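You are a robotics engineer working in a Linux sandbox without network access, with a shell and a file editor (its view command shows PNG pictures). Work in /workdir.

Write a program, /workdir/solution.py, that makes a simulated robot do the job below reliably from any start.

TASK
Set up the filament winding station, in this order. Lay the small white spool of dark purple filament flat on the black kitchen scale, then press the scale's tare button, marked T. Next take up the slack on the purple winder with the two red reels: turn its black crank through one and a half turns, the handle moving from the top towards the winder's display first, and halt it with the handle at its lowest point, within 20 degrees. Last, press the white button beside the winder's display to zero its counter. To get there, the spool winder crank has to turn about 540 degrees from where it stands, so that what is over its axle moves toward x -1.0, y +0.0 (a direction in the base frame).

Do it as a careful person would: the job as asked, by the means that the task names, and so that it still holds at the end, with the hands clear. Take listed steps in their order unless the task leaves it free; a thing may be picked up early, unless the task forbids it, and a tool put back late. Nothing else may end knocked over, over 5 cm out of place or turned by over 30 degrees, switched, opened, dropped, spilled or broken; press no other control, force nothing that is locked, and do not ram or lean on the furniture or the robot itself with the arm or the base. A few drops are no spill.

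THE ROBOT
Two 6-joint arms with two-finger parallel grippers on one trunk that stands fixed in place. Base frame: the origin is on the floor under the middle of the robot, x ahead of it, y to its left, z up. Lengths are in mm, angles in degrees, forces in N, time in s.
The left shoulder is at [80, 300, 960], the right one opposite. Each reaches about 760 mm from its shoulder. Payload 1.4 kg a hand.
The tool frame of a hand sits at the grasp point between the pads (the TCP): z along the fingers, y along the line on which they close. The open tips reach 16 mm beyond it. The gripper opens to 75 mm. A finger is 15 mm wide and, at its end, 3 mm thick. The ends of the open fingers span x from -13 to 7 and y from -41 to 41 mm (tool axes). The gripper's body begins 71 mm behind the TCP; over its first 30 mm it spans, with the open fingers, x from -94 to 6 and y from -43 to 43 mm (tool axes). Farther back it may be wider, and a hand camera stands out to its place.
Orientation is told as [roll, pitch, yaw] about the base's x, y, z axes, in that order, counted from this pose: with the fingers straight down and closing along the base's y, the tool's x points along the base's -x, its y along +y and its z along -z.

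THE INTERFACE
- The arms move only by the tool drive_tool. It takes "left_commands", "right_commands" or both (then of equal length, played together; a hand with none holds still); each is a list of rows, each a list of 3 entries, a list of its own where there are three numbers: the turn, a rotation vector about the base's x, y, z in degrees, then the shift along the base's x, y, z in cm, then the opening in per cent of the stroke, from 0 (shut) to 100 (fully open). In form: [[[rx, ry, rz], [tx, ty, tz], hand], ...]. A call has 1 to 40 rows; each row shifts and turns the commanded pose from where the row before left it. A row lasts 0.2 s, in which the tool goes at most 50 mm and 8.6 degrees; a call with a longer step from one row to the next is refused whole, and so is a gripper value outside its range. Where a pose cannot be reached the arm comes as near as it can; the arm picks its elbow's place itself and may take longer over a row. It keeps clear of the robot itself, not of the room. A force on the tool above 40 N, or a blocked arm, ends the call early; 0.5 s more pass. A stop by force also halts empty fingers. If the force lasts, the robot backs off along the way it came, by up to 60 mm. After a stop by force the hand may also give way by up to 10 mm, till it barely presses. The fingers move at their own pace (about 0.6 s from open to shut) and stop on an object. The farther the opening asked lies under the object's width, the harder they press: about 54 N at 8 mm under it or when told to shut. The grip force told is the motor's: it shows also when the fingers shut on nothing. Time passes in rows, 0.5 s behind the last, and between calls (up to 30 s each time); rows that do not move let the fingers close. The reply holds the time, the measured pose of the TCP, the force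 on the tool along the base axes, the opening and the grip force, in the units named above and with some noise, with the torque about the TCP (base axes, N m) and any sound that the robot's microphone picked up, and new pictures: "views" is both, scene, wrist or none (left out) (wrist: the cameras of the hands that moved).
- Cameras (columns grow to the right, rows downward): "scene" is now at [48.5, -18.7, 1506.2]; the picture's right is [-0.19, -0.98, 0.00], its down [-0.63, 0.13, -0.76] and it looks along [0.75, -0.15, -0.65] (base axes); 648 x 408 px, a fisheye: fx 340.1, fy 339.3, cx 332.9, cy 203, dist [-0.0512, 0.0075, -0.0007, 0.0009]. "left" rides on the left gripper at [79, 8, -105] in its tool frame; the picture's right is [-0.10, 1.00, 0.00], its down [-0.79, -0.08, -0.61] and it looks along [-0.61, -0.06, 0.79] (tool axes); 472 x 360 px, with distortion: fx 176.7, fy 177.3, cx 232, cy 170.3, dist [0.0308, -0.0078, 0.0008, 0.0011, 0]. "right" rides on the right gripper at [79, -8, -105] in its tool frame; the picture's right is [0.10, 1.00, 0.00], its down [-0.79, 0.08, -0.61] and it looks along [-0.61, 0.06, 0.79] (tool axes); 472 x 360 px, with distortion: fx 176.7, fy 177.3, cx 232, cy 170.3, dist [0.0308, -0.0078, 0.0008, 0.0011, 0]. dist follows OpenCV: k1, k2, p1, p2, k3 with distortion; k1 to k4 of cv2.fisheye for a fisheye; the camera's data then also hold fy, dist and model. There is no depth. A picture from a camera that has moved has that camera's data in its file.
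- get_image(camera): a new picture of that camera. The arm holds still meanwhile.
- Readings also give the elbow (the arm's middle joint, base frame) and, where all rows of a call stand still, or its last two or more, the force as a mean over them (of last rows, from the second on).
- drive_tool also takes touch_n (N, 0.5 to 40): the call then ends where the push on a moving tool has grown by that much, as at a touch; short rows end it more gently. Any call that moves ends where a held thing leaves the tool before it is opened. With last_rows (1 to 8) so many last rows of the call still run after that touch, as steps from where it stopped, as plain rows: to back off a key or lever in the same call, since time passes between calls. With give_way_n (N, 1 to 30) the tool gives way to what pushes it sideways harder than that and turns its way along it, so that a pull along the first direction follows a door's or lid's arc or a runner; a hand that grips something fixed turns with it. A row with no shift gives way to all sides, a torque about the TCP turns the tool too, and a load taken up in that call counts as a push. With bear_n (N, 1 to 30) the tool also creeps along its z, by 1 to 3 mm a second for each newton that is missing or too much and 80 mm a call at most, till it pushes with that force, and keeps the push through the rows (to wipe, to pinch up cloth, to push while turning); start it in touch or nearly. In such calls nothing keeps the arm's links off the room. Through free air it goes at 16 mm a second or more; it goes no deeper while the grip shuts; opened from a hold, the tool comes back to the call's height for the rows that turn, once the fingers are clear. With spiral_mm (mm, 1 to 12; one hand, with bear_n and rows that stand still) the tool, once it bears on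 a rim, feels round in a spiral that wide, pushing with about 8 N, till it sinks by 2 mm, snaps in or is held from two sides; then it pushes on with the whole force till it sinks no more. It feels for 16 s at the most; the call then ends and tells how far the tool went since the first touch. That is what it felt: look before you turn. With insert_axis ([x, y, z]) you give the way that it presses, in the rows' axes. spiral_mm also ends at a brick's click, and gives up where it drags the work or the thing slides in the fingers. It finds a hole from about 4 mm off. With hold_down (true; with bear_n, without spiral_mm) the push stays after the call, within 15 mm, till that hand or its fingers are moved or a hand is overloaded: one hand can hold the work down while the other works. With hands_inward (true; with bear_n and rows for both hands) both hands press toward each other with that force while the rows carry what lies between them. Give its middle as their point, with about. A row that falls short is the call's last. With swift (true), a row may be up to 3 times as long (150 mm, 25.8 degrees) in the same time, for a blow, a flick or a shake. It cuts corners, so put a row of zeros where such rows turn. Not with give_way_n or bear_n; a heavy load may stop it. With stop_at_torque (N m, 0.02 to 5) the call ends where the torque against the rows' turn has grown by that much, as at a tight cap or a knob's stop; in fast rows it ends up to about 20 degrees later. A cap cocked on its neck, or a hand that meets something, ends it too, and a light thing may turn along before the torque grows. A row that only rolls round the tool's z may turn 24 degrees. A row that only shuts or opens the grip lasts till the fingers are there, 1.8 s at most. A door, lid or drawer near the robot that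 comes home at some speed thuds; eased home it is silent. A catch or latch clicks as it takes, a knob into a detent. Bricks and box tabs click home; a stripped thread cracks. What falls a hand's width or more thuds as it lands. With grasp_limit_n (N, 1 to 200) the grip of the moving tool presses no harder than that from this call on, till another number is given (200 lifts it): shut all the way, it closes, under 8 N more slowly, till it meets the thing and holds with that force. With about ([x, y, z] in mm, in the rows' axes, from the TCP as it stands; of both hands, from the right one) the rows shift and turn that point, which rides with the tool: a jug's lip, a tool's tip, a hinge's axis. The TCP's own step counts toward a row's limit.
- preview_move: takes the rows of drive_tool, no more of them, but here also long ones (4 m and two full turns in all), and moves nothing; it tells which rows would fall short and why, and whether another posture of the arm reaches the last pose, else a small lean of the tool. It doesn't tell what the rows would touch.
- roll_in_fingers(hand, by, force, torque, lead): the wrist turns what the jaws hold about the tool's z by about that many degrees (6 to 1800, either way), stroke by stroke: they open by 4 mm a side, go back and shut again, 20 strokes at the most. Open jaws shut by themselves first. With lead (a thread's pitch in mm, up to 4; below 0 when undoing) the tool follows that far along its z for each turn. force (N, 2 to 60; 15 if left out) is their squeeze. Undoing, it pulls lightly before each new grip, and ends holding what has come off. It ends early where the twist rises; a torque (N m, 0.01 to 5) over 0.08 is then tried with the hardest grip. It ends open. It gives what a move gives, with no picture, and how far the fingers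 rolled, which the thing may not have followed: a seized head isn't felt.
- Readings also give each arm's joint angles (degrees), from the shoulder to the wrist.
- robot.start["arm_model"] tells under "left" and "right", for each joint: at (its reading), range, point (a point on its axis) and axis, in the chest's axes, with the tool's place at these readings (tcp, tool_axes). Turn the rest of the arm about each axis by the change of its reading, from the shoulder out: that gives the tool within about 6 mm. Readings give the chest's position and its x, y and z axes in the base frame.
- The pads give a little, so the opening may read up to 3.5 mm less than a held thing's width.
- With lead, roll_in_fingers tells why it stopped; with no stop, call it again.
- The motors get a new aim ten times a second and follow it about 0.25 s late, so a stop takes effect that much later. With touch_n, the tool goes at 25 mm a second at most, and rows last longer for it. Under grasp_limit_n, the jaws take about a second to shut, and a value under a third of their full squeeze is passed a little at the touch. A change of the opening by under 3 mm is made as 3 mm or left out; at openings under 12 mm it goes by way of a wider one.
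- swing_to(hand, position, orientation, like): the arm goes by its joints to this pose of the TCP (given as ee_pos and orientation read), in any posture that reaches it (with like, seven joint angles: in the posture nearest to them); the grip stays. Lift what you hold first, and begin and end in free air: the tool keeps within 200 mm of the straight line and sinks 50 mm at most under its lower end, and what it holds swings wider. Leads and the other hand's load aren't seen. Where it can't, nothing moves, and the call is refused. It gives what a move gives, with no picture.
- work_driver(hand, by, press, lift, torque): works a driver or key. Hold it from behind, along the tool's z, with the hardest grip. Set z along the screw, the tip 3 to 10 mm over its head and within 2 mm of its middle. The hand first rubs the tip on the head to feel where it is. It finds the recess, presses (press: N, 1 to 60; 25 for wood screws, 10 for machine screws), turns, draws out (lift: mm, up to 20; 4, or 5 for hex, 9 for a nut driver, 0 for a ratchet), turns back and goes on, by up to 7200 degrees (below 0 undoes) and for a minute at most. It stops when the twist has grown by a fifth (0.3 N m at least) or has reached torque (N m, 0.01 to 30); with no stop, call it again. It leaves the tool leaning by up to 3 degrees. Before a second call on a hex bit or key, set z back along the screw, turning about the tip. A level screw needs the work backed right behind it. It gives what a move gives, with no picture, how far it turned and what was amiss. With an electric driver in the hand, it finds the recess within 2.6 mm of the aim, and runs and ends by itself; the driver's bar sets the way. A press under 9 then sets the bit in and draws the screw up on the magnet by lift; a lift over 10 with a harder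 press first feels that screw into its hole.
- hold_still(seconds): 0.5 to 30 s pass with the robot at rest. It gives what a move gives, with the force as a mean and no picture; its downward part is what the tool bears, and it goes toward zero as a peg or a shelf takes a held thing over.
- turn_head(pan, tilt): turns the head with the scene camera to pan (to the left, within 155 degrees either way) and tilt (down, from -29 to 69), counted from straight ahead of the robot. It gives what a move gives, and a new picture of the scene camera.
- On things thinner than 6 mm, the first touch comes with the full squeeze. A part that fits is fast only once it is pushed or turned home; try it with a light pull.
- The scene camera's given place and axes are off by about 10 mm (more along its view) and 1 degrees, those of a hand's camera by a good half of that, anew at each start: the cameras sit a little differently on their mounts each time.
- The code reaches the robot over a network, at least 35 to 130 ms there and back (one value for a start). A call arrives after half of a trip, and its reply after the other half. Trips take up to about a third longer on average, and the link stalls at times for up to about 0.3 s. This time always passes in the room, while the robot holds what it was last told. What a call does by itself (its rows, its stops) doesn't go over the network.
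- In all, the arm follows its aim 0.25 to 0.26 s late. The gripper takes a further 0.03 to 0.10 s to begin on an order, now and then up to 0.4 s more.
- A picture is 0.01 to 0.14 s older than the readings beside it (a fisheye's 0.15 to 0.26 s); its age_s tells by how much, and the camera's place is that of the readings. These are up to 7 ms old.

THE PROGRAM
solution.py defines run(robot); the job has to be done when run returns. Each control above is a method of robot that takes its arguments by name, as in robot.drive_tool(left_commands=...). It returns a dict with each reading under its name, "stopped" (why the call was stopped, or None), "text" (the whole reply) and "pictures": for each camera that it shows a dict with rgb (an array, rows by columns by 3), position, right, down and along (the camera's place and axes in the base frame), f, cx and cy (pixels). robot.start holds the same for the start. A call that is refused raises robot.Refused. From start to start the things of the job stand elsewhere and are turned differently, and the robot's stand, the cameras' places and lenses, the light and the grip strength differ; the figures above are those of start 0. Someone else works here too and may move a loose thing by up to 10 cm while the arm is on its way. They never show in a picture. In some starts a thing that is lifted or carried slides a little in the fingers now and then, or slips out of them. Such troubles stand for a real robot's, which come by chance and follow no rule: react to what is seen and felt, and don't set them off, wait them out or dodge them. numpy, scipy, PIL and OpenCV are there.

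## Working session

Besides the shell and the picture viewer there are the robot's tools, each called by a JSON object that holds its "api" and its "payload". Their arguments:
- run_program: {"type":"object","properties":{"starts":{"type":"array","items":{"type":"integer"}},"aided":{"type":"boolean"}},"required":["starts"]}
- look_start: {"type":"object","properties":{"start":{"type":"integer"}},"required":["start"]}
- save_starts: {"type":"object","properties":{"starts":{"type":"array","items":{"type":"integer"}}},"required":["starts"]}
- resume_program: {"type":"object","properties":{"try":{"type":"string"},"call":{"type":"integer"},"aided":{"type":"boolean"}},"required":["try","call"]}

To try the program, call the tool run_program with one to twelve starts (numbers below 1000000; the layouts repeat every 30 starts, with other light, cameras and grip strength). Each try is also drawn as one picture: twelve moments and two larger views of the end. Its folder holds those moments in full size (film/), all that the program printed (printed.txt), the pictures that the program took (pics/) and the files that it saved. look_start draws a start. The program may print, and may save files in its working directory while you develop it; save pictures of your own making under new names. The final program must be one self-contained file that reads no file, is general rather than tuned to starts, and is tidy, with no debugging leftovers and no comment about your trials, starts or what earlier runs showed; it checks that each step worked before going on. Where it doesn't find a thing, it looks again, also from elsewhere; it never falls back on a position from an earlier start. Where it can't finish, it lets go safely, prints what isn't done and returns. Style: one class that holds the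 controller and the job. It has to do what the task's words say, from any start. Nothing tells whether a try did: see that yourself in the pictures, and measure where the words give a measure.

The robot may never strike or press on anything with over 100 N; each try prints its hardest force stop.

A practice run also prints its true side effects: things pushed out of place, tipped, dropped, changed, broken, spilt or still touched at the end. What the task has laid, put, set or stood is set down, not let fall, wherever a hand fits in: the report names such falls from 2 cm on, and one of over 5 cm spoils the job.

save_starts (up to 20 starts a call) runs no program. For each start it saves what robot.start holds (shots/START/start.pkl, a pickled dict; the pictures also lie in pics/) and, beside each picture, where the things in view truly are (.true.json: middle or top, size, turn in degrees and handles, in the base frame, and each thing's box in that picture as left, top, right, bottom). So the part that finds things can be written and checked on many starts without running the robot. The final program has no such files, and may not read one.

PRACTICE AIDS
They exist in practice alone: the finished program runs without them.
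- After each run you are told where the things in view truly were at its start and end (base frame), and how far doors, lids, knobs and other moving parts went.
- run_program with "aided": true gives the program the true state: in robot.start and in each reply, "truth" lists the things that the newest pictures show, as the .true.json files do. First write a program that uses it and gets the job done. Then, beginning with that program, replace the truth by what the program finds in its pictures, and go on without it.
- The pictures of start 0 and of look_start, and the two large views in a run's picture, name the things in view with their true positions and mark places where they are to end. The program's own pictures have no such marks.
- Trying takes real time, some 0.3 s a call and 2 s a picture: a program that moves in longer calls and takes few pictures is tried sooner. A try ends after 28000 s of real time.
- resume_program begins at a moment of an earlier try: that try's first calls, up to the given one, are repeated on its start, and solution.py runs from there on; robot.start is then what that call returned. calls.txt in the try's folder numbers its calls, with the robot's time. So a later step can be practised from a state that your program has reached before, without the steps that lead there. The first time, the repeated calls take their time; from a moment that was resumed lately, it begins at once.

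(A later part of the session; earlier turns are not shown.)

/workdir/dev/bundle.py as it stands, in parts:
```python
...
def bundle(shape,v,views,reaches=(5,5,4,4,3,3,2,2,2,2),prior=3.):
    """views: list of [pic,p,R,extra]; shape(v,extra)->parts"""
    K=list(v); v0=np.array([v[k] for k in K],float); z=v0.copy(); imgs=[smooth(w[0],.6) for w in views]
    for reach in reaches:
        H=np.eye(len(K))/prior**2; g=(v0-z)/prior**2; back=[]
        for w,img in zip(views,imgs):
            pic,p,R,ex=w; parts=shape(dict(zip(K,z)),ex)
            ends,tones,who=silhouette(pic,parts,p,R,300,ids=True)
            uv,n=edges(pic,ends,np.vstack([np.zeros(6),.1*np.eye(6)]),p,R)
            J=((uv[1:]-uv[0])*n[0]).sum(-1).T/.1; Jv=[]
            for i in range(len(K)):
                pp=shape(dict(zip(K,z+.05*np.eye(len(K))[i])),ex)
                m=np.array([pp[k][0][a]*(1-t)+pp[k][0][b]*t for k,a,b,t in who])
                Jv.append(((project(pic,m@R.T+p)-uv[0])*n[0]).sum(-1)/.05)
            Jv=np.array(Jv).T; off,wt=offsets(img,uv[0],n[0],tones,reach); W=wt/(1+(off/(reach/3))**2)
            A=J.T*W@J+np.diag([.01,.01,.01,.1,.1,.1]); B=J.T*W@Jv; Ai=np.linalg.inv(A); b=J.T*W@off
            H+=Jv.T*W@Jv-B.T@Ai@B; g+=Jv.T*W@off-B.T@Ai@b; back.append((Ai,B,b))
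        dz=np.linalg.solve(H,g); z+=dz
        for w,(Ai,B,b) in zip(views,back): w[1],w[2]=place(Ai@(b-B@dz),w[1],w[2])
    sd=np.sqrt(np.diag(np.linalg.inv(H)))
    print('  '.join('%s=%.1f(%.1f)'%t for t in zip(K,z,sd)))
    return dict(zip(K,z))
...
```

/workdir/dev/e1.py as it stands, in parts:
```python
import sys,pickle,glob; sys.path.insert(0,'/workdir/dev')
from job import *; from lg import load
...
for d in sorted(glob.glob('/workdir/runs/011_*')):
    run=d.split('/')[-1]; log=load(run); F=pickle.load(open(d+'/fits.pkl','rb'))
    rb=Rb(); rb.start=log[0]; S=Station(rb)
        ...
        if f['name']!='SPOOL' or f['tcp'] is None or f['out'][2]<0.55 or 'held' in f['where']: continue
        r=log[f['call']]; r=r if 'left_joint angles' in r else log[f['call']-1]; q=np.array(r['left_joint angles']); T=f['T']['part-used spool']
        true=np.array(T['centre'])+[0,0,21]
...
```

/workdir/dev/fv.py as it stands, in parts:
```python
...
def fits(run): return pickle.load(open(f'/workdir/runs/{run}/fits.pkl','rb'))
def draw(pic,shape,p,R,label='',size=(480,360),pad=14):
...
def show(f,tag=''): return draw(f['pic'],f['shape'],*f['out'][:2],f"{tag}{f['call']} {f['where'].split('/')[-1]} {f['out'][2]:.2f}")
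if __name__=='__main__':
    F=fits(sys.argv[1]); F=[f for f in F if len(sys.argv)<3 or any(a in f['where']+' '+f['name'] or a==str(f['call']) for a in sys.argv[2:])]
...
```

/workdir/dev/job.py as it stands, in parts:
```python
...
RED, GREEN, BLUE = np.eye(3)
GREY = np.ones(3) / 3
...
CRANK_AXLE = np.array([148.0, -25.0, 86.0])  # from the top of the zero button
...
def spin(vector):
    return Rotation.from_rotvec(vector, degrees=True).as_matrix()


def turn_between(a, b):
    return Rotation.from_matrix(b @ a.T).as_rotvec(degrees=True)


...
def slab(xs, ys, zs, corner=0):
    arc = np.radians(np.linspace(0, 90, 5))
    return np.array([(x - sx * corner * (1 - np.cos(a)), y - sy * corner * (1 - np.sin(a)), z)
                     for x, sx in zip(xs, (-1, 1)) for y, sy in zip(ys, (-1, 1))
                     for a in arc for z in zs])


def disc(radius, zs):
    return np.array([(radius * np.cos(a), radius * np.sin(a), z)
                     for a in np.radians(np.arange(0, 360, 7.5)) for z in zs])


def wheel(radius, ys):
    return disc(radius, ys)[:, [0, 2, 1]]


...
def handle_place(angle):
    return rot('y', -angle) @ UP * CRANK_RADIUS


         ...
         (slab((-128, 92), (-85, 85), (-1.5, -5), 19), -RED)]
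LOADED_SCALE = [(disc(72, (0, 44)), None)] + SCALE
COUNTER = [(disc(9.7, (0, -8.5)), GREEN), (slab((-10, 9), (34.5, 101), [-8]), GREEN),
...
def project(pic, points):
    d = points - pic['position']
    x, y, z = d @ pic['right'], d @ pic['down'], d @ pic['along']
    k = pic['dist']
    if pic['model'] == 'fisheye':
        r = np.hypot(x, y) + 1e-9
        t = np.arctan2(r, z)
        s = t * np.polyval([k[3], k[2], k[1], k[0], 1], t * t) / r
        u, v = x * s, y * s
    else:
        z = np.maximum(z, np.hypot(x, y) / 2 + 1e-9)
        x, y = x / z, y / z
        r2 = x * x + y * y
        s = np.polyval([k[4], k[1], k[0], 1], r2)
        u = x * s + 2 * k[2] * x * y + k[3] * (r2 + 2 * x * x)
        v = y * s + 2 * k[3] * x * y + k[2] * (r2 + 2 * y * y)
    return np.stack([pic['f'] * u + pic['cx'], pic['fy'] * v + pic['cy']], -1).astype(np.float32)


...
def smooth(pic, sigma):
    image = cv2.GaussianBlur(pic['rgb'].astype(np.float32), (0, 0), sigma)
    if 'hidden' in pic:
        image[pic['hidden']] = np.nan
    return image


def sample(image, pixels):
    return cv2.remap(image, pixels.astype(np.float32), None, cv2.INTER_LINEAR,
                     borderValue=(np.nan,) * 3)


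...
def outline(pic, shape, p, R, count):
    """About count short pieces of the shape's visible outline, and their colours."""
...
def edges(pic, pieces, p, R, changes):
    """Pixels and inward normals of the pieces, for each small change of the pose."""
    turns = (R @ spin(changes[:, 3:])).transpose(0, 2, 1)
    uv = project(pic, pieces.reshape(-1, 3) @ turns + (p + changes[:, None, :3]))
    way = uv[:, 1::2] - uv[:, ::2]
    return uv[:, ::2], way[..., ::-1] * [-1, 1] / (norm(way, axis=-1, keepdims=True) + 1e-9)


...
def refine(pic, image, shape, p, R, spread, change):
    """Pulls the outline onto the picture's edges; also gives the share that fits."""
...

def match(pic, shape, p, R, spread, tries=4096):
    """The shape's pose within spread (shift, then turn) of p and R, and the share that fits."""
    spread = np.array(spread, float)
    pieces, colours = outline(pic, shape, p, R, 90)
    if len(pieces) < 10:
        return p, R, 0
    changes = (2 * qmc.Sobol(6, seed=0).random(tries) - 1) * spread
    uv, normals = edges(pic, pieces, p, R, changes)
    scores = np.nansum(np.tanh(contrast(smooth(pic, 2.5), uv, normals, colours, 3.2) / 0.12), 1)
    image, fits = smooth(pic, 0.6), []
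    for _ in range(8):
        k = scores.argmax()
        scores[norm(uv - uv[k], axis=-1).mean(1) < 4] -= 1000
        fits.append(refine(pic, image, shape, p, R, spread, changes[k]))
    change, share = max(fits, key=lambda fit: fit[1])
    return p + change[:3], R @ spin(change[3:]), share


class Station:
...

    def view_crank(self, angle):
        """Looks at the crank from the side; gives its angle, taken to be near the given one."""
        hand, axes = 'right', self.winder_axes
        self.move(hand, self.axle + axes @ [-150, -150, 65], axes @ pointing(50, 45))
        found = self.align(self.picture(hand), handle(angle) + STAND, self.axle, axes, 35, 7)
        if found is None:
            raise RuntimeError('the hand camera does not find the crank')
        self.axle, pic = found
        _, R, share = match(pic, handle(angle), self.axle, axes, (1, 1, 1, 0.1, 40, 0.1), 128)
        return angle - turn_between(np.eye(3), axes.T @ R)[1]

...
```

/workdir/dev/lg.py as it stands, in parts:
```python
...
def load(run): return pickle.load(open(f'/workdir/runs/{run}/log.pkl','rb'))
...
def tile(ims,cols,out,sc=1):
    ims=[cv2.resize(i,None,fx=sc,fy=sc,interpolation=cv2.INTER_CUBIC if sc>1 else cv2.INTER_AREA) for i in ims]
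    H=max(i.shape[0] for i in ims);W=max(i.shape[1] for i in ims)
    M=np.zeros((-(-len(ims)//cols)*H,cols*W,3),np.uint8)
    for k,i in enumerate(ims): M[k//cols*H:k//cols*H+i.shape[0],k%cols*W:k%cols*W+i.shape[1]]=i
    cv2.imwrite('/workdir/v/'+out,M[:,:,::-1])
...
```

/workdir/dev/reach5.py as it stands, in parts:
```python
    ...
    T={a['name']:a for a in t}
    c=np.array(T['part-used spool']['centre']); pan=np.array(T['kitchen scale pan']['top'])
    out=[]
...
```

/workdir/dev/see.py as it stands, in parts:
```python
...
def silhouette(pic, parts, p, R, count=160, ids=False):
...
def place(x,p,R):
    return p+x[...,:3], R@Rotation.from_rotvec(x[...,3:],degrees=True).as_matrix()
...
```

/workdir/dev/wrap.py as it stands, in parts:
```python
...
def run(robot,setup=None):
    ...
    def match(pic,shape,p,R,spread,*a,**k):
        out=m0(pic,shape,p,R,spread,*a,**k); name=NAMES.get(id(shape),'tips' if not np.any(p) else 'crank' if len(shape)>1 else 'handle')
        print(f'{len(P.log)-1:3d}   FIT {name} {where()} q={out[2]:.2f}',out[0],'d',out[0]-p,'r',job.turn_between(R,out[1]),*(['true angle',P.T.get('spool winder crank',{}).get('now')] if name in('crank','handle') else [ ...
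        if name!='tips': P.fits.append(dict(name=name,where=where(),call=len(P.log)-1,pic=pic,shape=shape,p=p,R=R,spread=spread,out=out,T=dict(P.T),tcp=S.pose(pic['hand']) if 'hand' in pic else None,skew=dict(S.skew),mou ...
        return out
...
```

View /workdir/v/a.png

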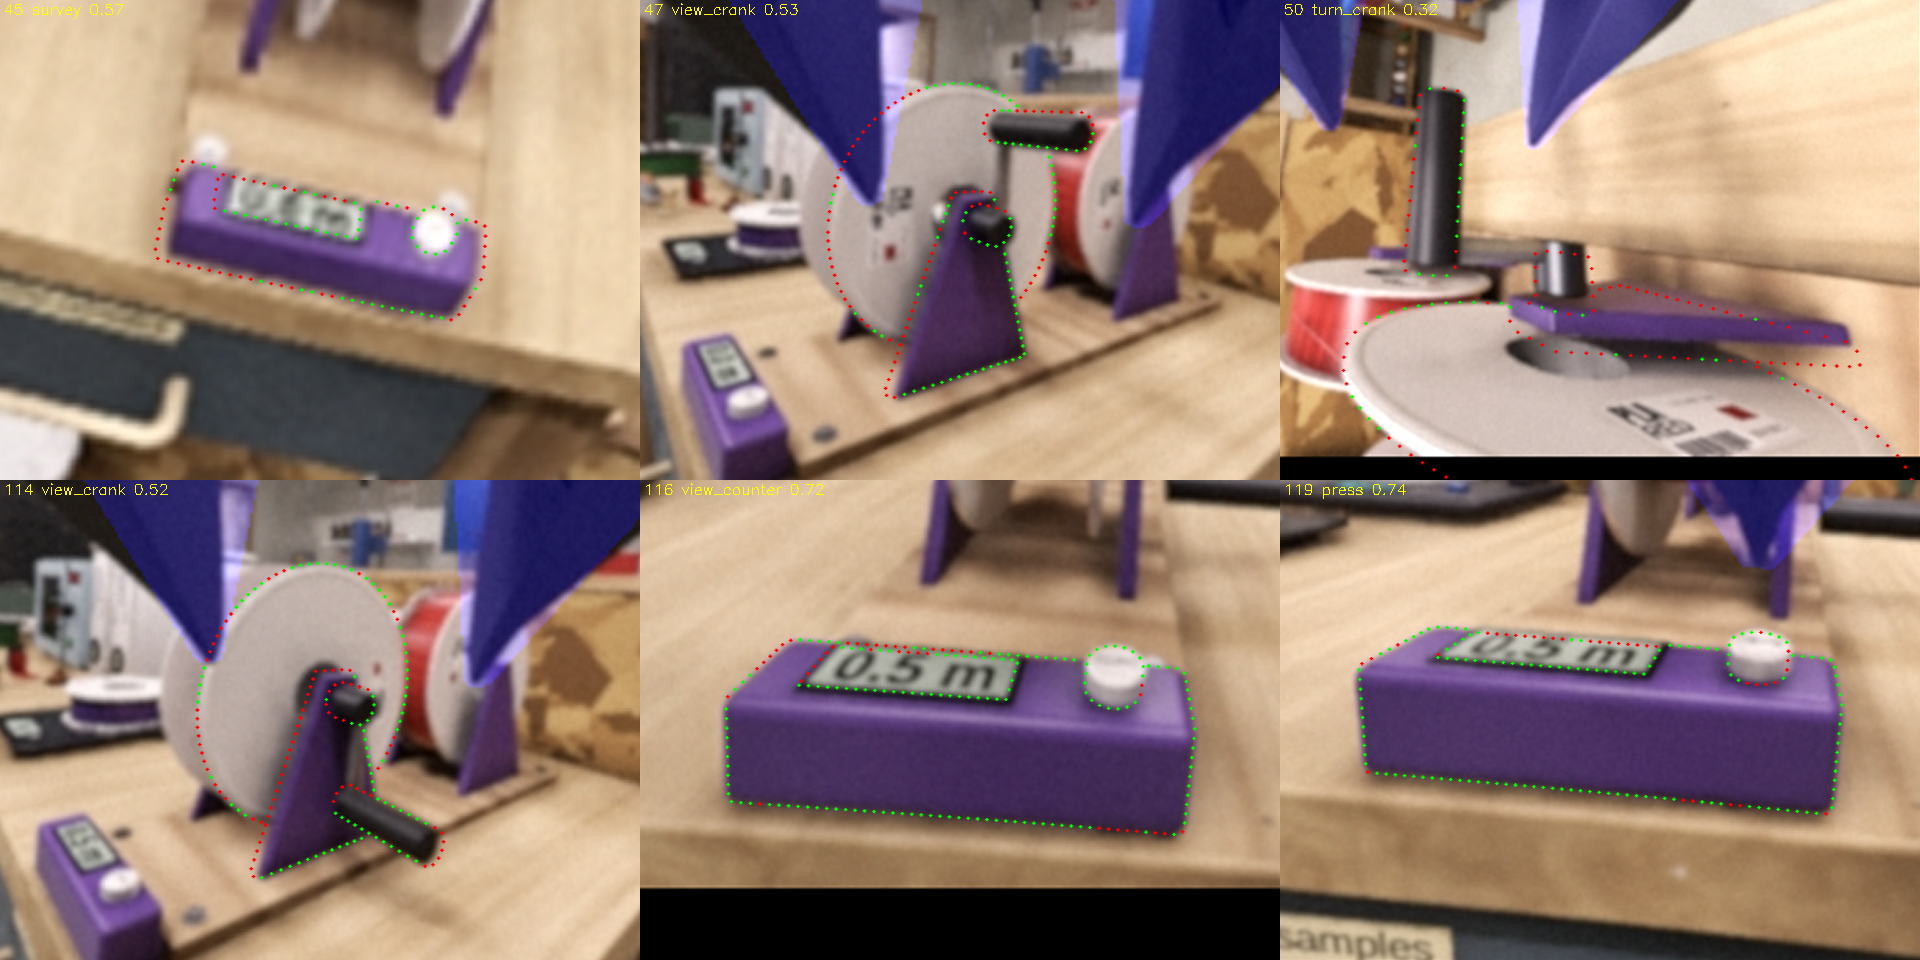

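```bash
cd /workdir; python - <<'E'
import sys; sys.path.insert(0,'dev')
from fv import *
ims=[]
for r in ('011_start33','011_start40','011_start36','011_start54'):
    F=fits(r); seen=set()
    for f in F:
        if 'survey' in f['where'] and f['name'] not in seen and f['name']!='COUNTER':
            seen.add(f['name']); ims.append(show(f,r[-2:]+' '))
tile(ims,4,'a.png')
E
```

```text
(no output)
```

View /workdir/v/a.png

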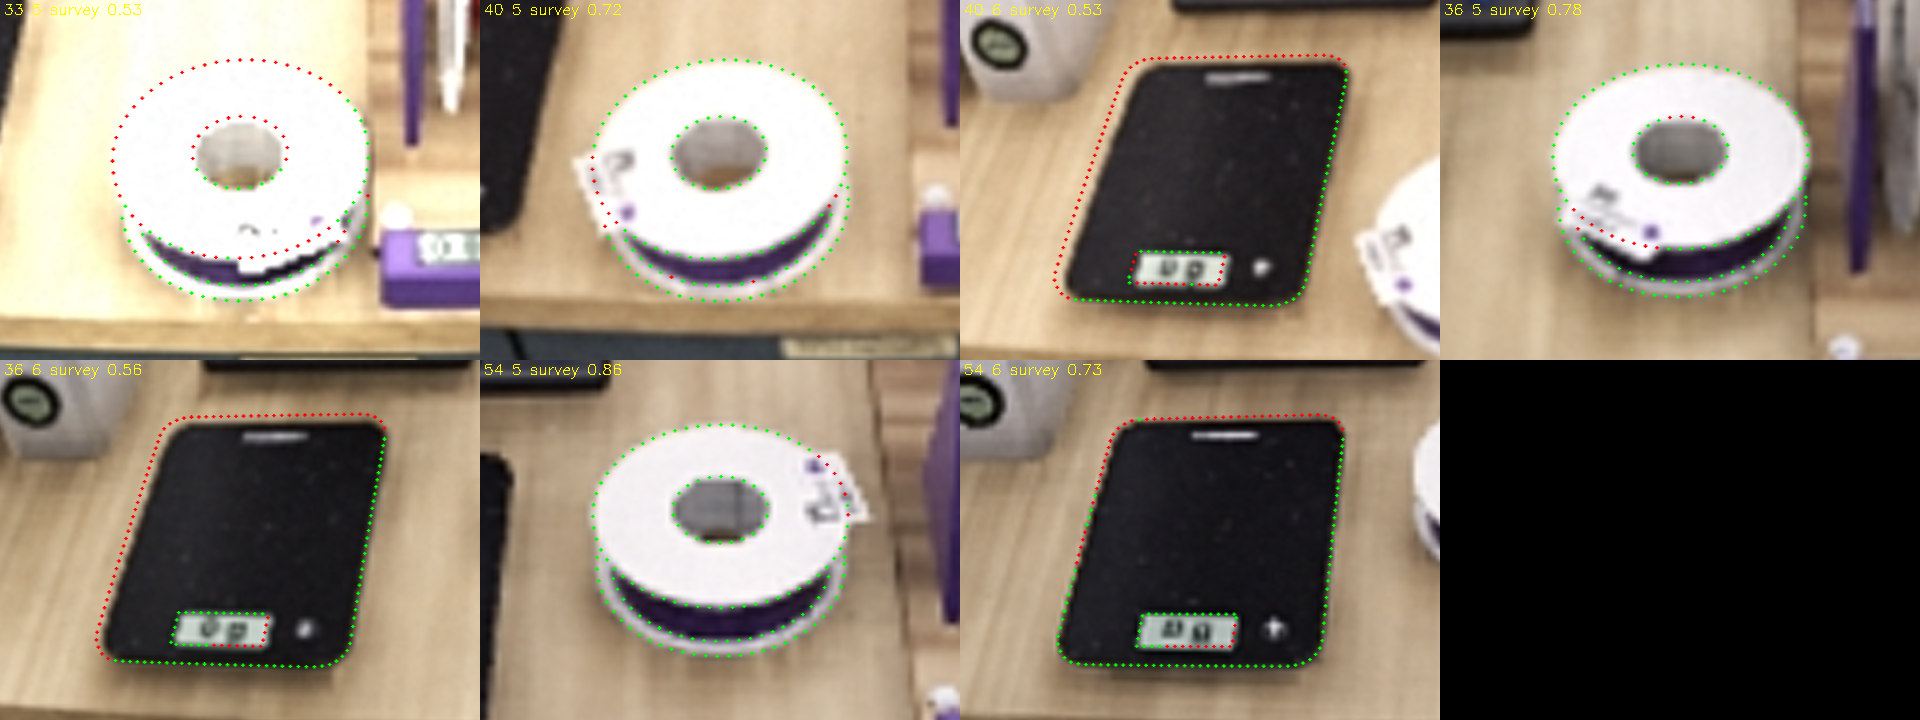

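```bash
cd /workdir; cat > dev/e2.py <<'E'
import sys,pickle,glob; sys.path.insert(0,'/workdir/dev')
import job
from job import *
np.set_printoptions(precision=2,suppress=True,linewidth=200)
F=[]
for d in sorted(glob.glob('/workdir/runs/01[01]_*')):
    seen=set()
    for f in pickle.load(open(d+'/fits.pkl','rb')):
        key=f['name'],f['where']
        if key not in seen and f['out'][2]>0.5 and f['name'] in('SPOOL','SCALE','LOADED_SCALE'): seen.add(key); F.append(f)
old=job.edge_offsets
def make(gamma):
    def edge_offsets(image, pixels, normals, colours, reach):
        ts = np.arange(-reach - 1.5, reach + 1.6, 0.5)
        line = sample(image, pixels + ts[:, None, None] * normals)**gamma
        c = np.nan_to_num(((line[4:]-line[:-4])/(2*np.nanmean(line,0)+20**gamma)*colours).sum(-1))/gamma**.7
        ts=ts[2:-2]
        peak = (c[1:-1] >= c[:-2]) & (c[1:-1] > c[2:])
        merit = peak * np.tanh(c[1:-1] / 0.12) * np.exp(-(ts[1:-1, None] / reach) ** 2)
        k = merit.argmax(0) + 1
        before, top, after = (c[k + j, np.arange(len(k))] for j in (-1, 0, 1))
        offsets = ts[k] + np.clip((after - before) / (2 * top - before - after + 1e-9), -1, 1) / 4
        return offsets, (merit.max(0) > 0) * np.tanh(top / 0.08) ** 2
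    return edge_offsets
import warnings; warnings.simplefilter('ignore')
for tag,eo in [('old',old),('1',make(1)),('1.5',make(1.5)),('2.2',make(2.2))]:
    job.edge_offsets=eo; out={}
    for f in F:
        pic=f['pic']; p,R,_=f['out']; head=pic['model']=='fisheye'
        sp=np.array([30,30,60,.1,.1,5.]) if head else np.array([30,30,30,5,5,5.])
        if f['name']=='SPOOL': sp[5]=.1
        ch,sh=refine(pic,smooth(pic,.6),f['shape'],p,R,sp,np.zeros(6))
        true=np.array(f['T']['part-used spool']['centre'])+[0,0,21] if f['name']=='SPOOL' else np.array(f['T']['kitchen scale pan']['top'])
        ratio=norm(p+ch[:3]-pic['position'])/norm(true-pic['position'])
        out.setdefault((f['name'],f['where'].split('/')[-1]),[]).append((sh,100*(ratio-1),norm(true-pic['position'])))
    print(tag)
    for k,v in out.items(): print('  ',k,len(v),'share mean %.2f min %.2f'%(np.mean(v,0)[0],np.min(v,0)[0]),'dist%% med %.1f sd %.1f  at %.0f'%(np.median(v,0)[1],np.std(v,0)[1],np.mean(v,0)[2]))
E
python dev/e2.py
```

```text
old
   ('SPOOL', 'survey') 13 share mean 0.79 min 0.53 dist% med -0.2 sd 1.1  at 825
   ('SCALE', 'survey') 12 share mean 0.90 min 0.86 dist% med 2.4 sd 1.3  at 896
   ('SCALE', 'view_scale') 12 share mean 0.89 min 0.83 dist% med 1.2 sd 1.2  at 299
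   ('SPOOL', 'grip_spool') 11 share mean 0.78 min 0.71 dist% med 1.0 sd 1.6  at 275
   ('SPOOL', 'held_spool') 9 share mean 0.87 min 0.83 dist% med 1.2 sd 2.2  at 140
   ('LOADED_SCALE', 'view_scale') 18 share mean 0.88 min 0.78 dist% med 0.5 sd 1.1  at 301
   ('SPOOL', 'lay_spool') 9 share mean 0.88 min 0.82 dist% med -0.4 sd 0.9  at 287
   ('LOADED_SCALE', 'press') 9 share mean 0.90 min 0.84 dist% med 0.7 sd 1.2  at 254
1
   ('SPOOL', 'survey') 13 share mean 0.83 min 0.55 dist% med 0.0 sd 1.1  at 825
   ('SCALE', 'survey') 12 share mean 0.96 min 0.93 dist% med 0.9 sd 1.2  at 896
   ('SCALE', 'view_scale') 12 share mean 0.92 min 0.89 dist% med 0.7 sd 1.2  at 299
   ('SPOOL', 'grip_spool') 11 share mean 0.77 min 0.69 dist% med 0.3 sd 1.6  at 275
   ('SPOOL', 'held_spool') 9 share mean 0.84 min 0.79 dist% med 1.5 sd 2.3  at 140
   ('LOADED_SCALE', 'view_scale') 18 share mean 0.92 min 0.86 dist% med 0.2 sd 1.1  at 301
   ('SPOOL', 'lay_spool') 9 share mean 0.90 min 0.87 dist% med -0.2 sd 0.9  at 287
   ('LOADED_SCALE', 'press') 9 share mean 0.94 min 0.93 dist% med 0.5 sd 1.2  at 254
1.5
   ('SPOOL', 'survey') 13 share mean 0.85 min 0.57 dist% med 0.2 sd 1.1  at 825
   ('SCALE', 'survey') 12 share mean 0.95 min 0.92 dist% med 0.3 sd 1.2  at 896
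   ('SCALE', 'view_scale') 12 share mean 0.92 min 0.88 dist% med 0.5 sd 1.2  at 299
   ('SPOOL', 'grip_spool') 11 share mean 0.76 min 0.68 dist% med 0.7 sd 1.7  at 275
   ('SPOOL', 'held_spool') 9 share mean 0.81 min 0.75 dist% med 1.6 sd 2.3  at 140
   ('LOADED_SCALE', 'view_scale') 18 share mean 0.91 min 0.87 dist% med 0.0 sd 1.1  at 301
   ('SPOOL', 'lay_spool') 9 share mean 0.85 min 0.80 dist% med -0.0 sd 1.0  at 287
   ('LOADED_SCALE', 'press') 9 share mean 0.93 min 0.92 dist% med 0.5 sd 1.2  at 254
2.2
   ('SPOOL', 'survey') 13 share mean 0.83 min 0.59 dist% med 0.3 sd 1.0  at 825
   ('SCALE', 'survey') 12 share mean 0.93 min 0.88 dist% med -0.4 sd 1.2  at 896
   ('SCALE', 'view_scale') 12 share mean 0.89 min 0.84 dist% med 0.2 sd 1.2  at 299
   ('SPOOL', 'grip_spool') 11 share mean 0.72 min 0.67 dist% med 1.1 sd 1.8  at 275
   ('SPOOL', 'held_spool') 9 share mean 0.77 min 0.72 dist% med 1.8 sd 2.3  at 140
   ('LOADED_SCALE', 'view_scale') 18 share mean 0.87 min 0.84 dist% med -0.2 sd 1.1  at 301
   ('SPOOL', 'lay_spool') 9 share mean 0.78 min 0.73 dist% med 0.3 sd 0.9  at 287
   ('LOADED_SCALE', 'press') 9 share mean 0.89 min 0.88 dist% med 0.4 sd 1.2  at 254
```

```bash
cd /workdir; cp dev/job.py dev/job_v1.py; python - <<'E'
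s=open('dev/job.py').read()
a=s.index('def edge_offsets'); b=s.index('def match(')
s=s[:a]+'''def edge_offsets(image, pixels, normals, colours, reach):
    """How far along each normal the picture's edge lies, and how clear it is (nan: not in view)."""
    ts = np.arange(-reach - 1.5, reach + 1.6, 0.5)
    line = sample(image, pixels + ts[:, None, None] * normals)
    c, ts = ((line[4:] - line[:-4]) / (2 * line.mean(0) + 20) * colours).sum(-1), ts[2:-2]
    peak = (c[1:-1] >= c[:-2]) & (c[1:-1] > c[2:])
    merit = peak * np.tanh(c[1:-1] / 0.12) * np.exp(-(ts[1:-1, None] / reach) ** 2)
    k = merit.argmax(0) + 1
    before, top, after = (c[k + j, np.arange(len(k))] for j in (-1, 0, 1))
    offsets = ts[k] + np.clip((after - before) / (2 * top - before - after + 1e-9), -1, 1) / 4
    return np.nan_to_num(offsets), (merit.max(0) > 0) * np.tanh(top / 0.06) ** 2


def refine(pic, image, shape, p, R, spread, change):
    """Pulls the outline onto the picture's edges; also gives the share that fits."""
    for k, reach in enumerate((8, 8, 6, 6, 4, 4, 3, 3, 2, 2)):
        if k % 4 == 0:
            pieces, colours = outline(pic, shape, p + change[:3], R @ spin(change[3:]), 200)
            if len(pieces) < 10:
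                return change, 0
        uv, n = edges(pic, pieces, p, R, change + np.vstack([np.zeros(6), 0.1 * np.eye(6)]))
        slope = ((uv[1:] - uv[0]) * n[0]).sum(-1).T / 0.1
        offsets, clear = edge_offsets(image, uv[0], n[0], colours, reach)
        seen, clear, step = np.isfinite(clear).sum(), np.nan_to_num(clear), np.zeros(6)
        for _ in range(3):
            weights = clear / (1 + (4 * (offsets - slope @ step) / reach) ** 2) * (1.5 / reach) ** 2
            step = np.linalg.solve(slope.T * weights @ slope + np.diag(4 / spread ** 2),
                                   slope.T * weights @ offsets - 4 * change / spread ** 2)
        change = change + step
    fitting = clear @ np.exp(-(offsets - slope @ step) ** 2 / 2)
    return change, fitting / max(seen, 0.6 * len(pieces))


'''+s[b:]
open('dev/job.py','w').write(s)
E
cat > dev/b2.py <<'E'
import sys,pickle,glob; sys.path.insert(0,'/workdir/dev')
from job import *; import see; from fv import draw; from lg import tile
np.set_printoptions(precision=1,suppress=True,linewidth=180)
def bundle(shape,v,views,reaches=(6,6,5,5,4,4,3,3,2,2,2,2),prior=3.,fixed=()):
    K=[k for k in v if k not in fixed]; v0=np.array([v[k] for k in K],float); z=v0.copy(); imgs=[smooth(w['pic'],.6) for w in views]
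    D=lambda z:{**v,**dict(zip(K,z))}
    for reach in reaches:
        H=np.eye(len(K))/prior**2; g=(v0-z)/prior**2; back=[]
        for w,img in zip(views,imgs):
            pic,p,R=w['pic'],w['p'],w['R']; parts=shape(D(z),w)
            ends,tones,who=see.silhouette(pic,parts,p,R,300,ids=True)
            uv,n=edges(pic,ends,p,R,np.vstack([np.zeros(6),.1*np.eye(6)]))
            J=((uv[1:]-uv[0])*n[0]).sum(-1).T/.1; Jv=[]
            for i in range(len(K)):
                pp=shape(D(z+.05*np.eye(len(K))[i]),w)
                m=np.array([pp[k][0][a]*(1-t)+pp[k][0][b]*t for k,a,b,t in who])
                Jv.append(((project(pic,m@R.T+p)-uv[0])*n[0]).sum(-1)/.05)
            Jv=np.array(Jv).T; off,wt=edge_offsets(img,uv[0],n[0],tones,reach); wt=np.nan_to_num(wt); W=wt/(1+(off/(reach/3))**2)
            # prior: distance from camera to the thing's middle is the true one
            mid=w['mid']; d=p+R@mid-pic['position']; dist=norm(d); u=d/dist
            row=np.r_[u,np.radians(np.cross(mid,R.T@u))]; res=norm(w['true']+mid-pic['position'])-dist; wp=w['wp']
            A=J.T*W@J+np.diag([.01,.01,.01,.1,.1,.1])+wp*np.outer(row,row); B=J.T*W@Jv; Ai=np.linalg.inv(A); b=J.T*W@off+wp*row*res
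            H+=Jv.T*W@Jv-B.T@Ai@B; g+=Jv.T*W@off-B.T@Ai@b; back.append((Ai,B,b)); w['res']=-res; w['q']=wt@np.exp(-off**2/2)/len(wt)
        dz=np.linalg.solve(H,g); z+=dz
        for w,(Ai,B,b) in zip(views,back): w['p'],w['R']=see.place(Ai@(b-B@dz),w['p'],w['R'])
    sd=np.sqrt(np.diag(np.linalg.inv(H)))
    print('  '.join('%s=%.1f(%.1f)'%t for t in zip(K,z,sd)))
    return D(z)
def counter(v):
    return [(disc(v['br'],(0,v['zt']+v['bz'])),GREEN),(slab((v['dx0'],v['dx1']),(v['dy0'],v['dy1']),[v['dz']]),GREEN),(slab((v['x0'],v['x1']),(v['y0'],v['y1']),(v['zt'],v['zb']),v['r']),-GREEN)]
def support(v,x=0): return np.vstack([slab((x-v['w0'],x+v['w0']),(v['sy0'],v['sy1']),[v['z0']]),slab((x-v['w1'],x+v['w1']),(v['sy0'],v['sy1']),[v['z1']])])
def winder(v,w):
    C=[(c-CRANK_AXLE,t) for c,t in counter(v)]
    if w['kind']=='counter': return C
    S=[(wheel(v['hr'],(v['hy0'],v['hy1']))+handle_place(w['angle']),-GREY),(wheel(v['ur'],(v['u0'],v['sy0'])),-GREY),(support(v),-GREEN),(wheel(v['fr'],(v['f0'],v['f1'])),BLUE)]
    return S+(C+[(support(v,240),-GREEN)] if w['kind']=='side' else [])
V=dict(br=9.3,bz=0,zt=-8.5,dx0=-9.5,dx1=8.5,dy0=33,dy1=97,dz=-8,x0=-17,x1=12.5,y0=-25,y1=115,zb=-42,r=3,
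  w0=56,w1=14,z0=-116,z1=18,sy0=14,sy1=22,hr=11,hy0=-4,hy1=-78,ur=11,u0=-11,fr=100,f0=35,f1=105)
if __name__=='__main__':
    views=[]
    for d in sorted(glob.glob('/workdir/runs/01[01]_*')):
        for f in pickle.load(open(d+'/fits.pkl','rb')):
            if f['name'] not in('COUNTER','crank'): continue
            T=f['T']['spool winder crank']; p,R,_=f['out']; head=f['pic']['model']=='fisheye'
            if f['name']=='COUNTER':
                if head and f['out'][2]<.5: continue
                w=dict(kind='counter',p=p+R@CRANK_AXLE,R=R,mid=np.array([-148,70,-105.]))
            else: w=dict(kind='side' if 'view_crank' in f['where'] else 'close',p=f['p'],R=f['R'],mid=np.zeros(3))
            w.update(pic=f['pic'],angle=T['now'],true=np.array(T['pivot']),wp=1 if head else 3,tag=d[-2:]+' '+f['where'].split('/')[-1])
            if w['kind']!='counter':
                w['p'],w['R'],q=match(w['pic'],winder(V,w),w['p'],w['R'],(30,30,30,6,6,6))
            views.append(w)
    v=bundle(winder,V,views)
    for w in sorted(views,key=lambda w:w['tag'][2:]): print(w['tag'],'q %.2f'%w['q'],'res %.1f'%w['res'],w['p']+w['R']@w['mid']-w['true']-w['mid'],turn_between(np.eye(3),w['R']))
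    pickle.dump((v,views),open('/workdir/v/b2.pkl','wb'))
    G=[w for w in views if w['tag'][:2]=='40'][1:7]
    tile([draw(w['pic'],winder(v,w),w['p'],w['R'],w['tag'],size=(640,480),pad=20) for w in G],3,'a.png')
E
time python dev/b2.py
```

```text
br=9.2(0.1)  bz=2.9(0.2)  zt=-10.0(0.2)  dx0=-9.0(0.2)  dx1=8.8(0.2)  dy0=32.9(0.1)  dy1=94.1(0.2)  dz=-7.5(0.2)  x0=-16.3(0.2)  x1=14.7(0.2)  y0=-24.0(0.1)  y1=113.9(0.2)  zb=-41.7(0.2)  r=1.1(0.3)  w0=58.6(0.2)  w1=15.2(0.3)  z0=-115.6(0.2)  z1=16.4(0.2)  sy0=16.6(0.3)  sy1=24.8(0.3)  hr=10.9(0.1)  hy0=-0.6(0.3)  hy1=-73.3(0.3)  ur=12.4(0.1)  u0=-10.5(0.3)  fr=99.9(0.1)  f0=39.6(0.3)  f1=104.5(0.8)
t5 press q 0.84 res -0.7 [1.5 1.3 4.5] [-0.4 -0.5 -0.8]
32 press q 0.83 res 2.0 [ 0.6 -5.6 -6.3] [-1.   0.7 -0.9]
34 press q 0.80 res -2.1 [0.1 0.9 4.5] [-0.7  1.2 -0.9]
37 press q 0.83 res 0.6 [ 0.4 -2.8 -2.7] [-1.3  0.5  0.2]
39 press q 0.68 res 3.3 [ 2.7 -4.3 -5.1] [-1.8 -1.6 -2.6]
40 press q 0.78 res -0.2 [-0.1 -0.9 -0.3] [-0.7  0.6  0.3]
41 press q 0.88 res -1.9 [1.8 1.4 6.9] [ 0.1 -0.7  0.5]
54 press q 0.86 res -1.6 [ 0.1 -0.4  2.8] [-0.9  0.8  0.6]
t5 survey q 0.85 res -0.2 [-2.   7.5 -2.8] [2.  2.5 1.5]
32 survey q 0.73 res -0.3 [ -9.1 -15.4  -2.9] [0.2 8.7 1.5]
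34 survey q 0.87 res -0.0 [7.5 9.6 5.2] [2.8 1.  1.3]
37 survey q 0.73 res 0.2 [17.7 23.   8.8] [ 3.7 -3.6  4.1]
37 survey q 0.86 res 0.1 [16.8 30.1  5.4] [ 2.9 -1.3  3.5]
38 survey q 0.77 res 0.0 [6.5 5.6 3.7] [ 2.1 -1.5  1.1]
38 survey q 0.87 res -0.0 [6.3 7.2 2.9] [ 1.4 -0.4  1.5]
39 survey q 0.87 res -0.2 [-9.9 -4.7 -6. ] [0.  2.2 0.6]
40 survey q 0.71 res 0.1 [ -0.9 -10.6   0.7] [0.6 4.7 0.3]
40 survey q 0.83 res 0.1 [ 4.6 -6.5  4.5] [ 1.7 -1.4  1.5]
41 survey q 0.86 res 0.1 [-11.9  11.  -11. ] [ 4.1 -0.3  1.1]
41 survey q 0.89 res 0.1 [-17.   10.8 -15.1] [3.9 1.1 1.3]
54 survey q 0.90 res 0.1 [4.2 8.  0.7] [2.6 2.8 2.4]
t5 turn_crank q 0.35 res -0.3 [3.9 5.6 5.5] [ 0.6 -2.1 -1.5]
32 turn_crank q 0.33 res 0.1 [-5.9 -3.1 -6.9] [-1.8 -0.8  0.4]
32 turn_crank q 0.31 res 0.0 [ -1.5   1.5 -10.6] [-1.4 -0.5 -0.2]
34 turn_crank q 0.33 res -0.4 [-1.2  4.3  0.5] [-0.7  0.1 -2. ]
37 turn_crank q 0.33 res 0.4 [-0.8  6.6  0.2] [ 0.2 -0.9  1.3]
38 turn_crank q 0.31 res -0.2 [-5.1  2.6 -5.1] [ 0.3 -2.   1. ]
39 turn_crank q 0.31 res -0.1 [-1.1 -0.9 -1.3] [-1.3 -3.4 -0.4]
40 turn_crank q 0.29 res -0.0 [-2.   2.5 -1.6] [-1.9  3.5  2.7]
41 turn_crank q 0.33 res -0.3 [-1.3  2.9 -0.4] [-1.1  5.1  0.6]
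54 turn_crank q 0.36 res 0.1 [0.2 3.6 0.8] [0.1 1.5 1.3]
t5 view_counter q 0.86 res -1.0 [0.9 6.7 4.8] [2.1 1.  0.5]
t5 view_counter q 0.90 res -0.4 [2.7 3.6 5. ] [-0.  -1.2  0.2]
32 view_counter q 0.90 res 0.7 [ -7.5  -7.3 -12. ] [-2.8  4.3  1.5]
32 view_counter q 0.85 res 3.2 [ 0.7 -4.5 -5.2] [-1.6 -1.4  0.1]
34 view_counter q 0.59 res -2.0 [-1.6  5.   1.8] [4.6 1.9 4.8]
34 view_counter q 0.87 res -2.6 [0.6 3.4 5.6] [0.6 0.2 0.2]
37 view_counter q 0.83 res 3.7 [ 4.4 -3.  -0.8] [-2.4 -2.7  2.1]
37 view_counter q 0.88 res 1.5 [ 0.8 -0.4 -1.4] [-1.1 -1.2  1.1]
39 view_counter q 0.69 res 1.6 [ 0.8 -7.3 -3.9] [-6.2 -2.7 -2.7]
39 view_counter q 0.67 res 2.4 [ 2.  -2.8 -2. ] [-3.3 -2.9 -2.9]
40 view_counter q 0.81 res -1.2 [-3.8  3.4 -1.3] [0.4 1.8 3. ]
40 view_counter q 0.84 res 0.5 [0.6 2.  0.5] [-0.8 -0.6  0.5]
41 view_counter q 0.79 res -2.4 [-2.2 12.4  3.5] [5.4 4.4 3. ]
41 view_counter q 0.89 res -2.2 [2.2 4.  7.2] [ 0.6 -0.1  1. ]
54 view_counter q 0.88 res -2.4 [-1.1  4.3  3.1] [1.2 1.1 2.6]
54 view_counter q 0.88 res -1.2 [1.2 2.2 3.7] [-0.1 -0.7  1.6]
t5 view_crank q 0.71 res 0.0 [ 0.2 -2.8 -8.9] [-3.1 -0.7  0.4]
t5 view_crank q 0.68 res 0.1 [-1.8  1.8 -0.5] [-0.1 -0.5  0.9]
32 view_crank q 0.67 res 1.3 [-8.7  8.5 -3.4] [ 0.9 -0.1  2.2]
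32 view_crank q 0.68 res 1.3 [-6.3  6.1 -5.8] [0.4 1.4 1.8]
32 view_crank q 0.66 res 1.1 [-6.   7.2  0.9] [2.5 1.4 1.5]
34 view_crank q 0.70 res 0.0 [-0.2  0.6  1. ] [-3.7 -3.8  2.4]
34 view_crank q 0.67 res -0.0 [1.8 0.3 7.8] [ 0.6 -1.1  0.4]
37 view_crank q 0.68 res -0.8 [-0.1 -3.3 -7. ] [-0.1  1.6 -1.2]
37 view_crank q 0.69 res 0.8 [-5.4  5.3 -1.1] [ 0.2 -0.3  1.7]
38 view_crank q 0.70 res 1.3 [ -5.6   2.  -14.3] [ 1.1  3.2 -0.1]
38 view_crank q 0.70 res 1.4 [-9.7  8.4 -9.3] [0.5 1.9 2.2]
39 view_crank q 0.70 res 1.1 [-2.   2.  -4.9] [ 2.   1.5 -0.3]
39 view_crank q 0.63 res 1.5 [-2.3  3.3 -3.5] [-0.  -0.4  0.7]
40 view_crank q 0.64 res -0.5 [ 0.6  1.8 11.7] [ 1.1 -2.5  0.6]
40 view_crank q 0.63 res -0.6 [-8.3  9.1  6.4] [ 0.1 -0.6  3.3]
41 view_crank q 0.71 res -0.7 [ 2.4 -0.  14.2] [-0.4 -3.1  0.4]
41 view_crank q 0.71 res -1.3 [ 1.9 -0.3 12.6] [ 0.3 -1.3  0. ]
54 view_crank q 0.70 res -1.1 [-1.6  0.1  0.5] [-1.  -0.7  0.6]
54 view_crank q 0.68 res -1.2 [-8.1  6.9  1.8] [0.2 0.8 2.6]
real	0m40.166s
user	0m39.936s
sys	0m0.528s
```

View /workdir/v/a.png

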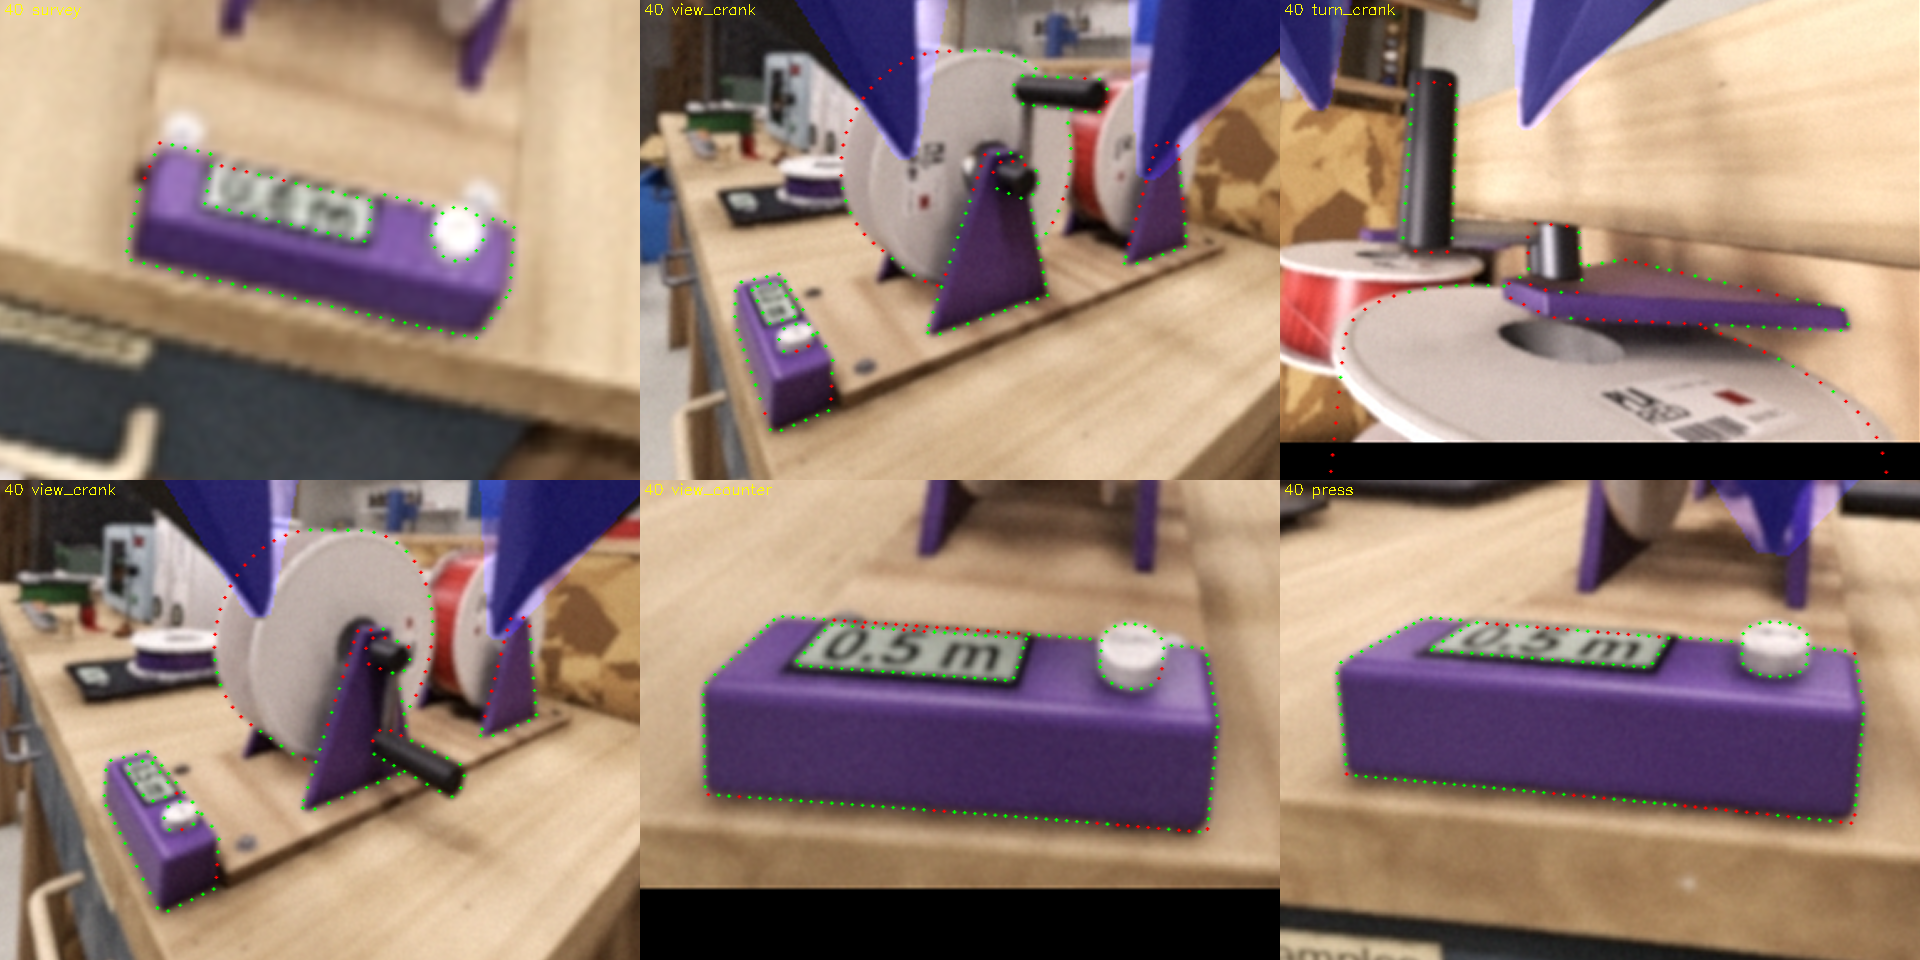

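```bash
cd /workdir; cat > dev/b3.py <<'E'
from b2 import *
v,views=pickle.load(open('/workdir/v/b2.pkl','rb'))
def winder(v,w):
    C=[(c-CRANK_AXLE,t) for c,t in counter(v)]
    if w['kind']=='counter': return C
    S=[(wheel(v['hr'],(v['hy0'],v['hy1']))+handle_place(w['angle']),-GREY),(wheel(v['ur'],(v['u0'],v['u1'])),-GREY),(support(v),-GREEN)]
    return S+(C+[(support(v,v['fx']),-GREEN)] if w['kind']=='side' else [])
v.update(hy0=-3,hy1=-79,u1=15,fx=240,r=3,sy0=15,sy1=23)
for k in('fr','f0','f1'): v.pop(k)
for w in views:
    if w['kind']=='close': w['p'],w['R'],q=match(w['pic'],winder(v,w),w['p'],w['R'],(15,15,15,4,4,4))
v=bundle(winder,v,views,fixed=('r',))
v=bundle(winder,v,views,fixed=('r',))
for kind in ('press','survey','turn_crank','view_counter','view_crank'):
    W=[w for w in views if kind in w['tag']]
    print(kind,'q',np.round([100*w['q'] for w in W]),'res %.1f'%np.mean([w['res'] for w in W]),np.mean([w['p']+w['R']@w['mid']-w['true']-w['mid'] for w in W],0),np.mean([turn_between(np.eye(3),w['R']) for w in W],0))
pickle.dump((v,views),open('/workdir/v/b3.pkl','wb'))
G=[w for w in views if w['tag'][:2] in('40','34') and w['kind']!='counter']
tile([draw(w['pic'],winder(v,w),w['p'],w['R'],w['tag'],size=(640,480),pad=10) for w in G],3,'a.png')
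E
cd dev; time python b3.py
```

```text
br=9.2(0.1)  bz=3.6(0.1)  zt=-10.4(0.1)  dx0=-8.9(0.2)  dx1=8.9(0.2)  dy0=32.9(0.1)  dy1=94.0(0.2)  dz=-7.4(0.1)  x0=-16.5(0.1)  x1=15.3(0.1)  y0=-24.2(0.1)  y1=114.6(0.2)  zb=-41.2(0.1)  w0=58.3(0.2)  w1=14.3(0.2)  z0=-115.1(0.2)  z1=17.1(0.2)  sy0=16.0(0.3)  sy1=25.2(0.3)  hr=10.5(0.0)  hy0=0.6(0.3)  hy1=-73.7(0.3)  ur=12.1(0.1)  u0=-10.5(0.3)  u1=18.8(0.3)  fx=237.3(0.6)
br=9.2(0.1)  bz=3.6(0.1)  zt=-10.3(0.1)  dx0=-9.0(0.2)  dx1=8.9(0.2)  dy0=32.9(0.1)  dy1=94.0(0.2)  dz=-7.3(0.1)  x0=-16.5(0.1)  x1=15.3(0.1)  y0=-24.2(0.1)  y1=114.6(0.2)  zb=-41.2(0.1)  w0=58.3(0.2)  w1=14.2(0.2)  z0=-115.0(0.2)  z1=17.4(0.2)  sy0=16.1(0.3)  sy1=25.3(0.3)  hr=10.3(0.0)  hy0=0.8(0.3)  hy1=-73.8(0.3)  ur=12.0(0.1)  u0=-10.4(0.3)  u1=18.9(0.3)  fx=237.3(0.6)
press q [84. 83. 80. 83. 70. 78. 88. 86.] res -0.2 [ 0.7 -1.3  0.4] [-0.9 -0.1 -0.4]
survey q [86. 73. 88. 72. 82. 71. 83. 88. 70. 83. 85. 89. 90.] res 0.0 [ 0.8  5.7 -0.6] [1.7 1.2 1.4]
turn_crank q [64. 58. 62. 69. 67. 54. 51. 54. 57. 70.] res 0.2 [-1.7  2.  -2.7] [-0.3  0.1  1.2]
view_counter q [87. 90. 91. 85. 58. 88. 84. 90. 71. 66. 82. 84. 77. 88. 89. 88.] res -0.2 [-0.1  1.3  0.4] [-0.3  0.   1. ]
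view_crank q [77. 74. 73. 74. 72. 78. 74. 75. 76. 78. 76. 78. 70. 72. 69. 76. 77. 77. 76.] res 0.3 [-3.3  3.2 -0.4] [ 0.  -0.2  1. ]
real	0m58.949s
user	0m58.844s
sys	0m0.327s
```

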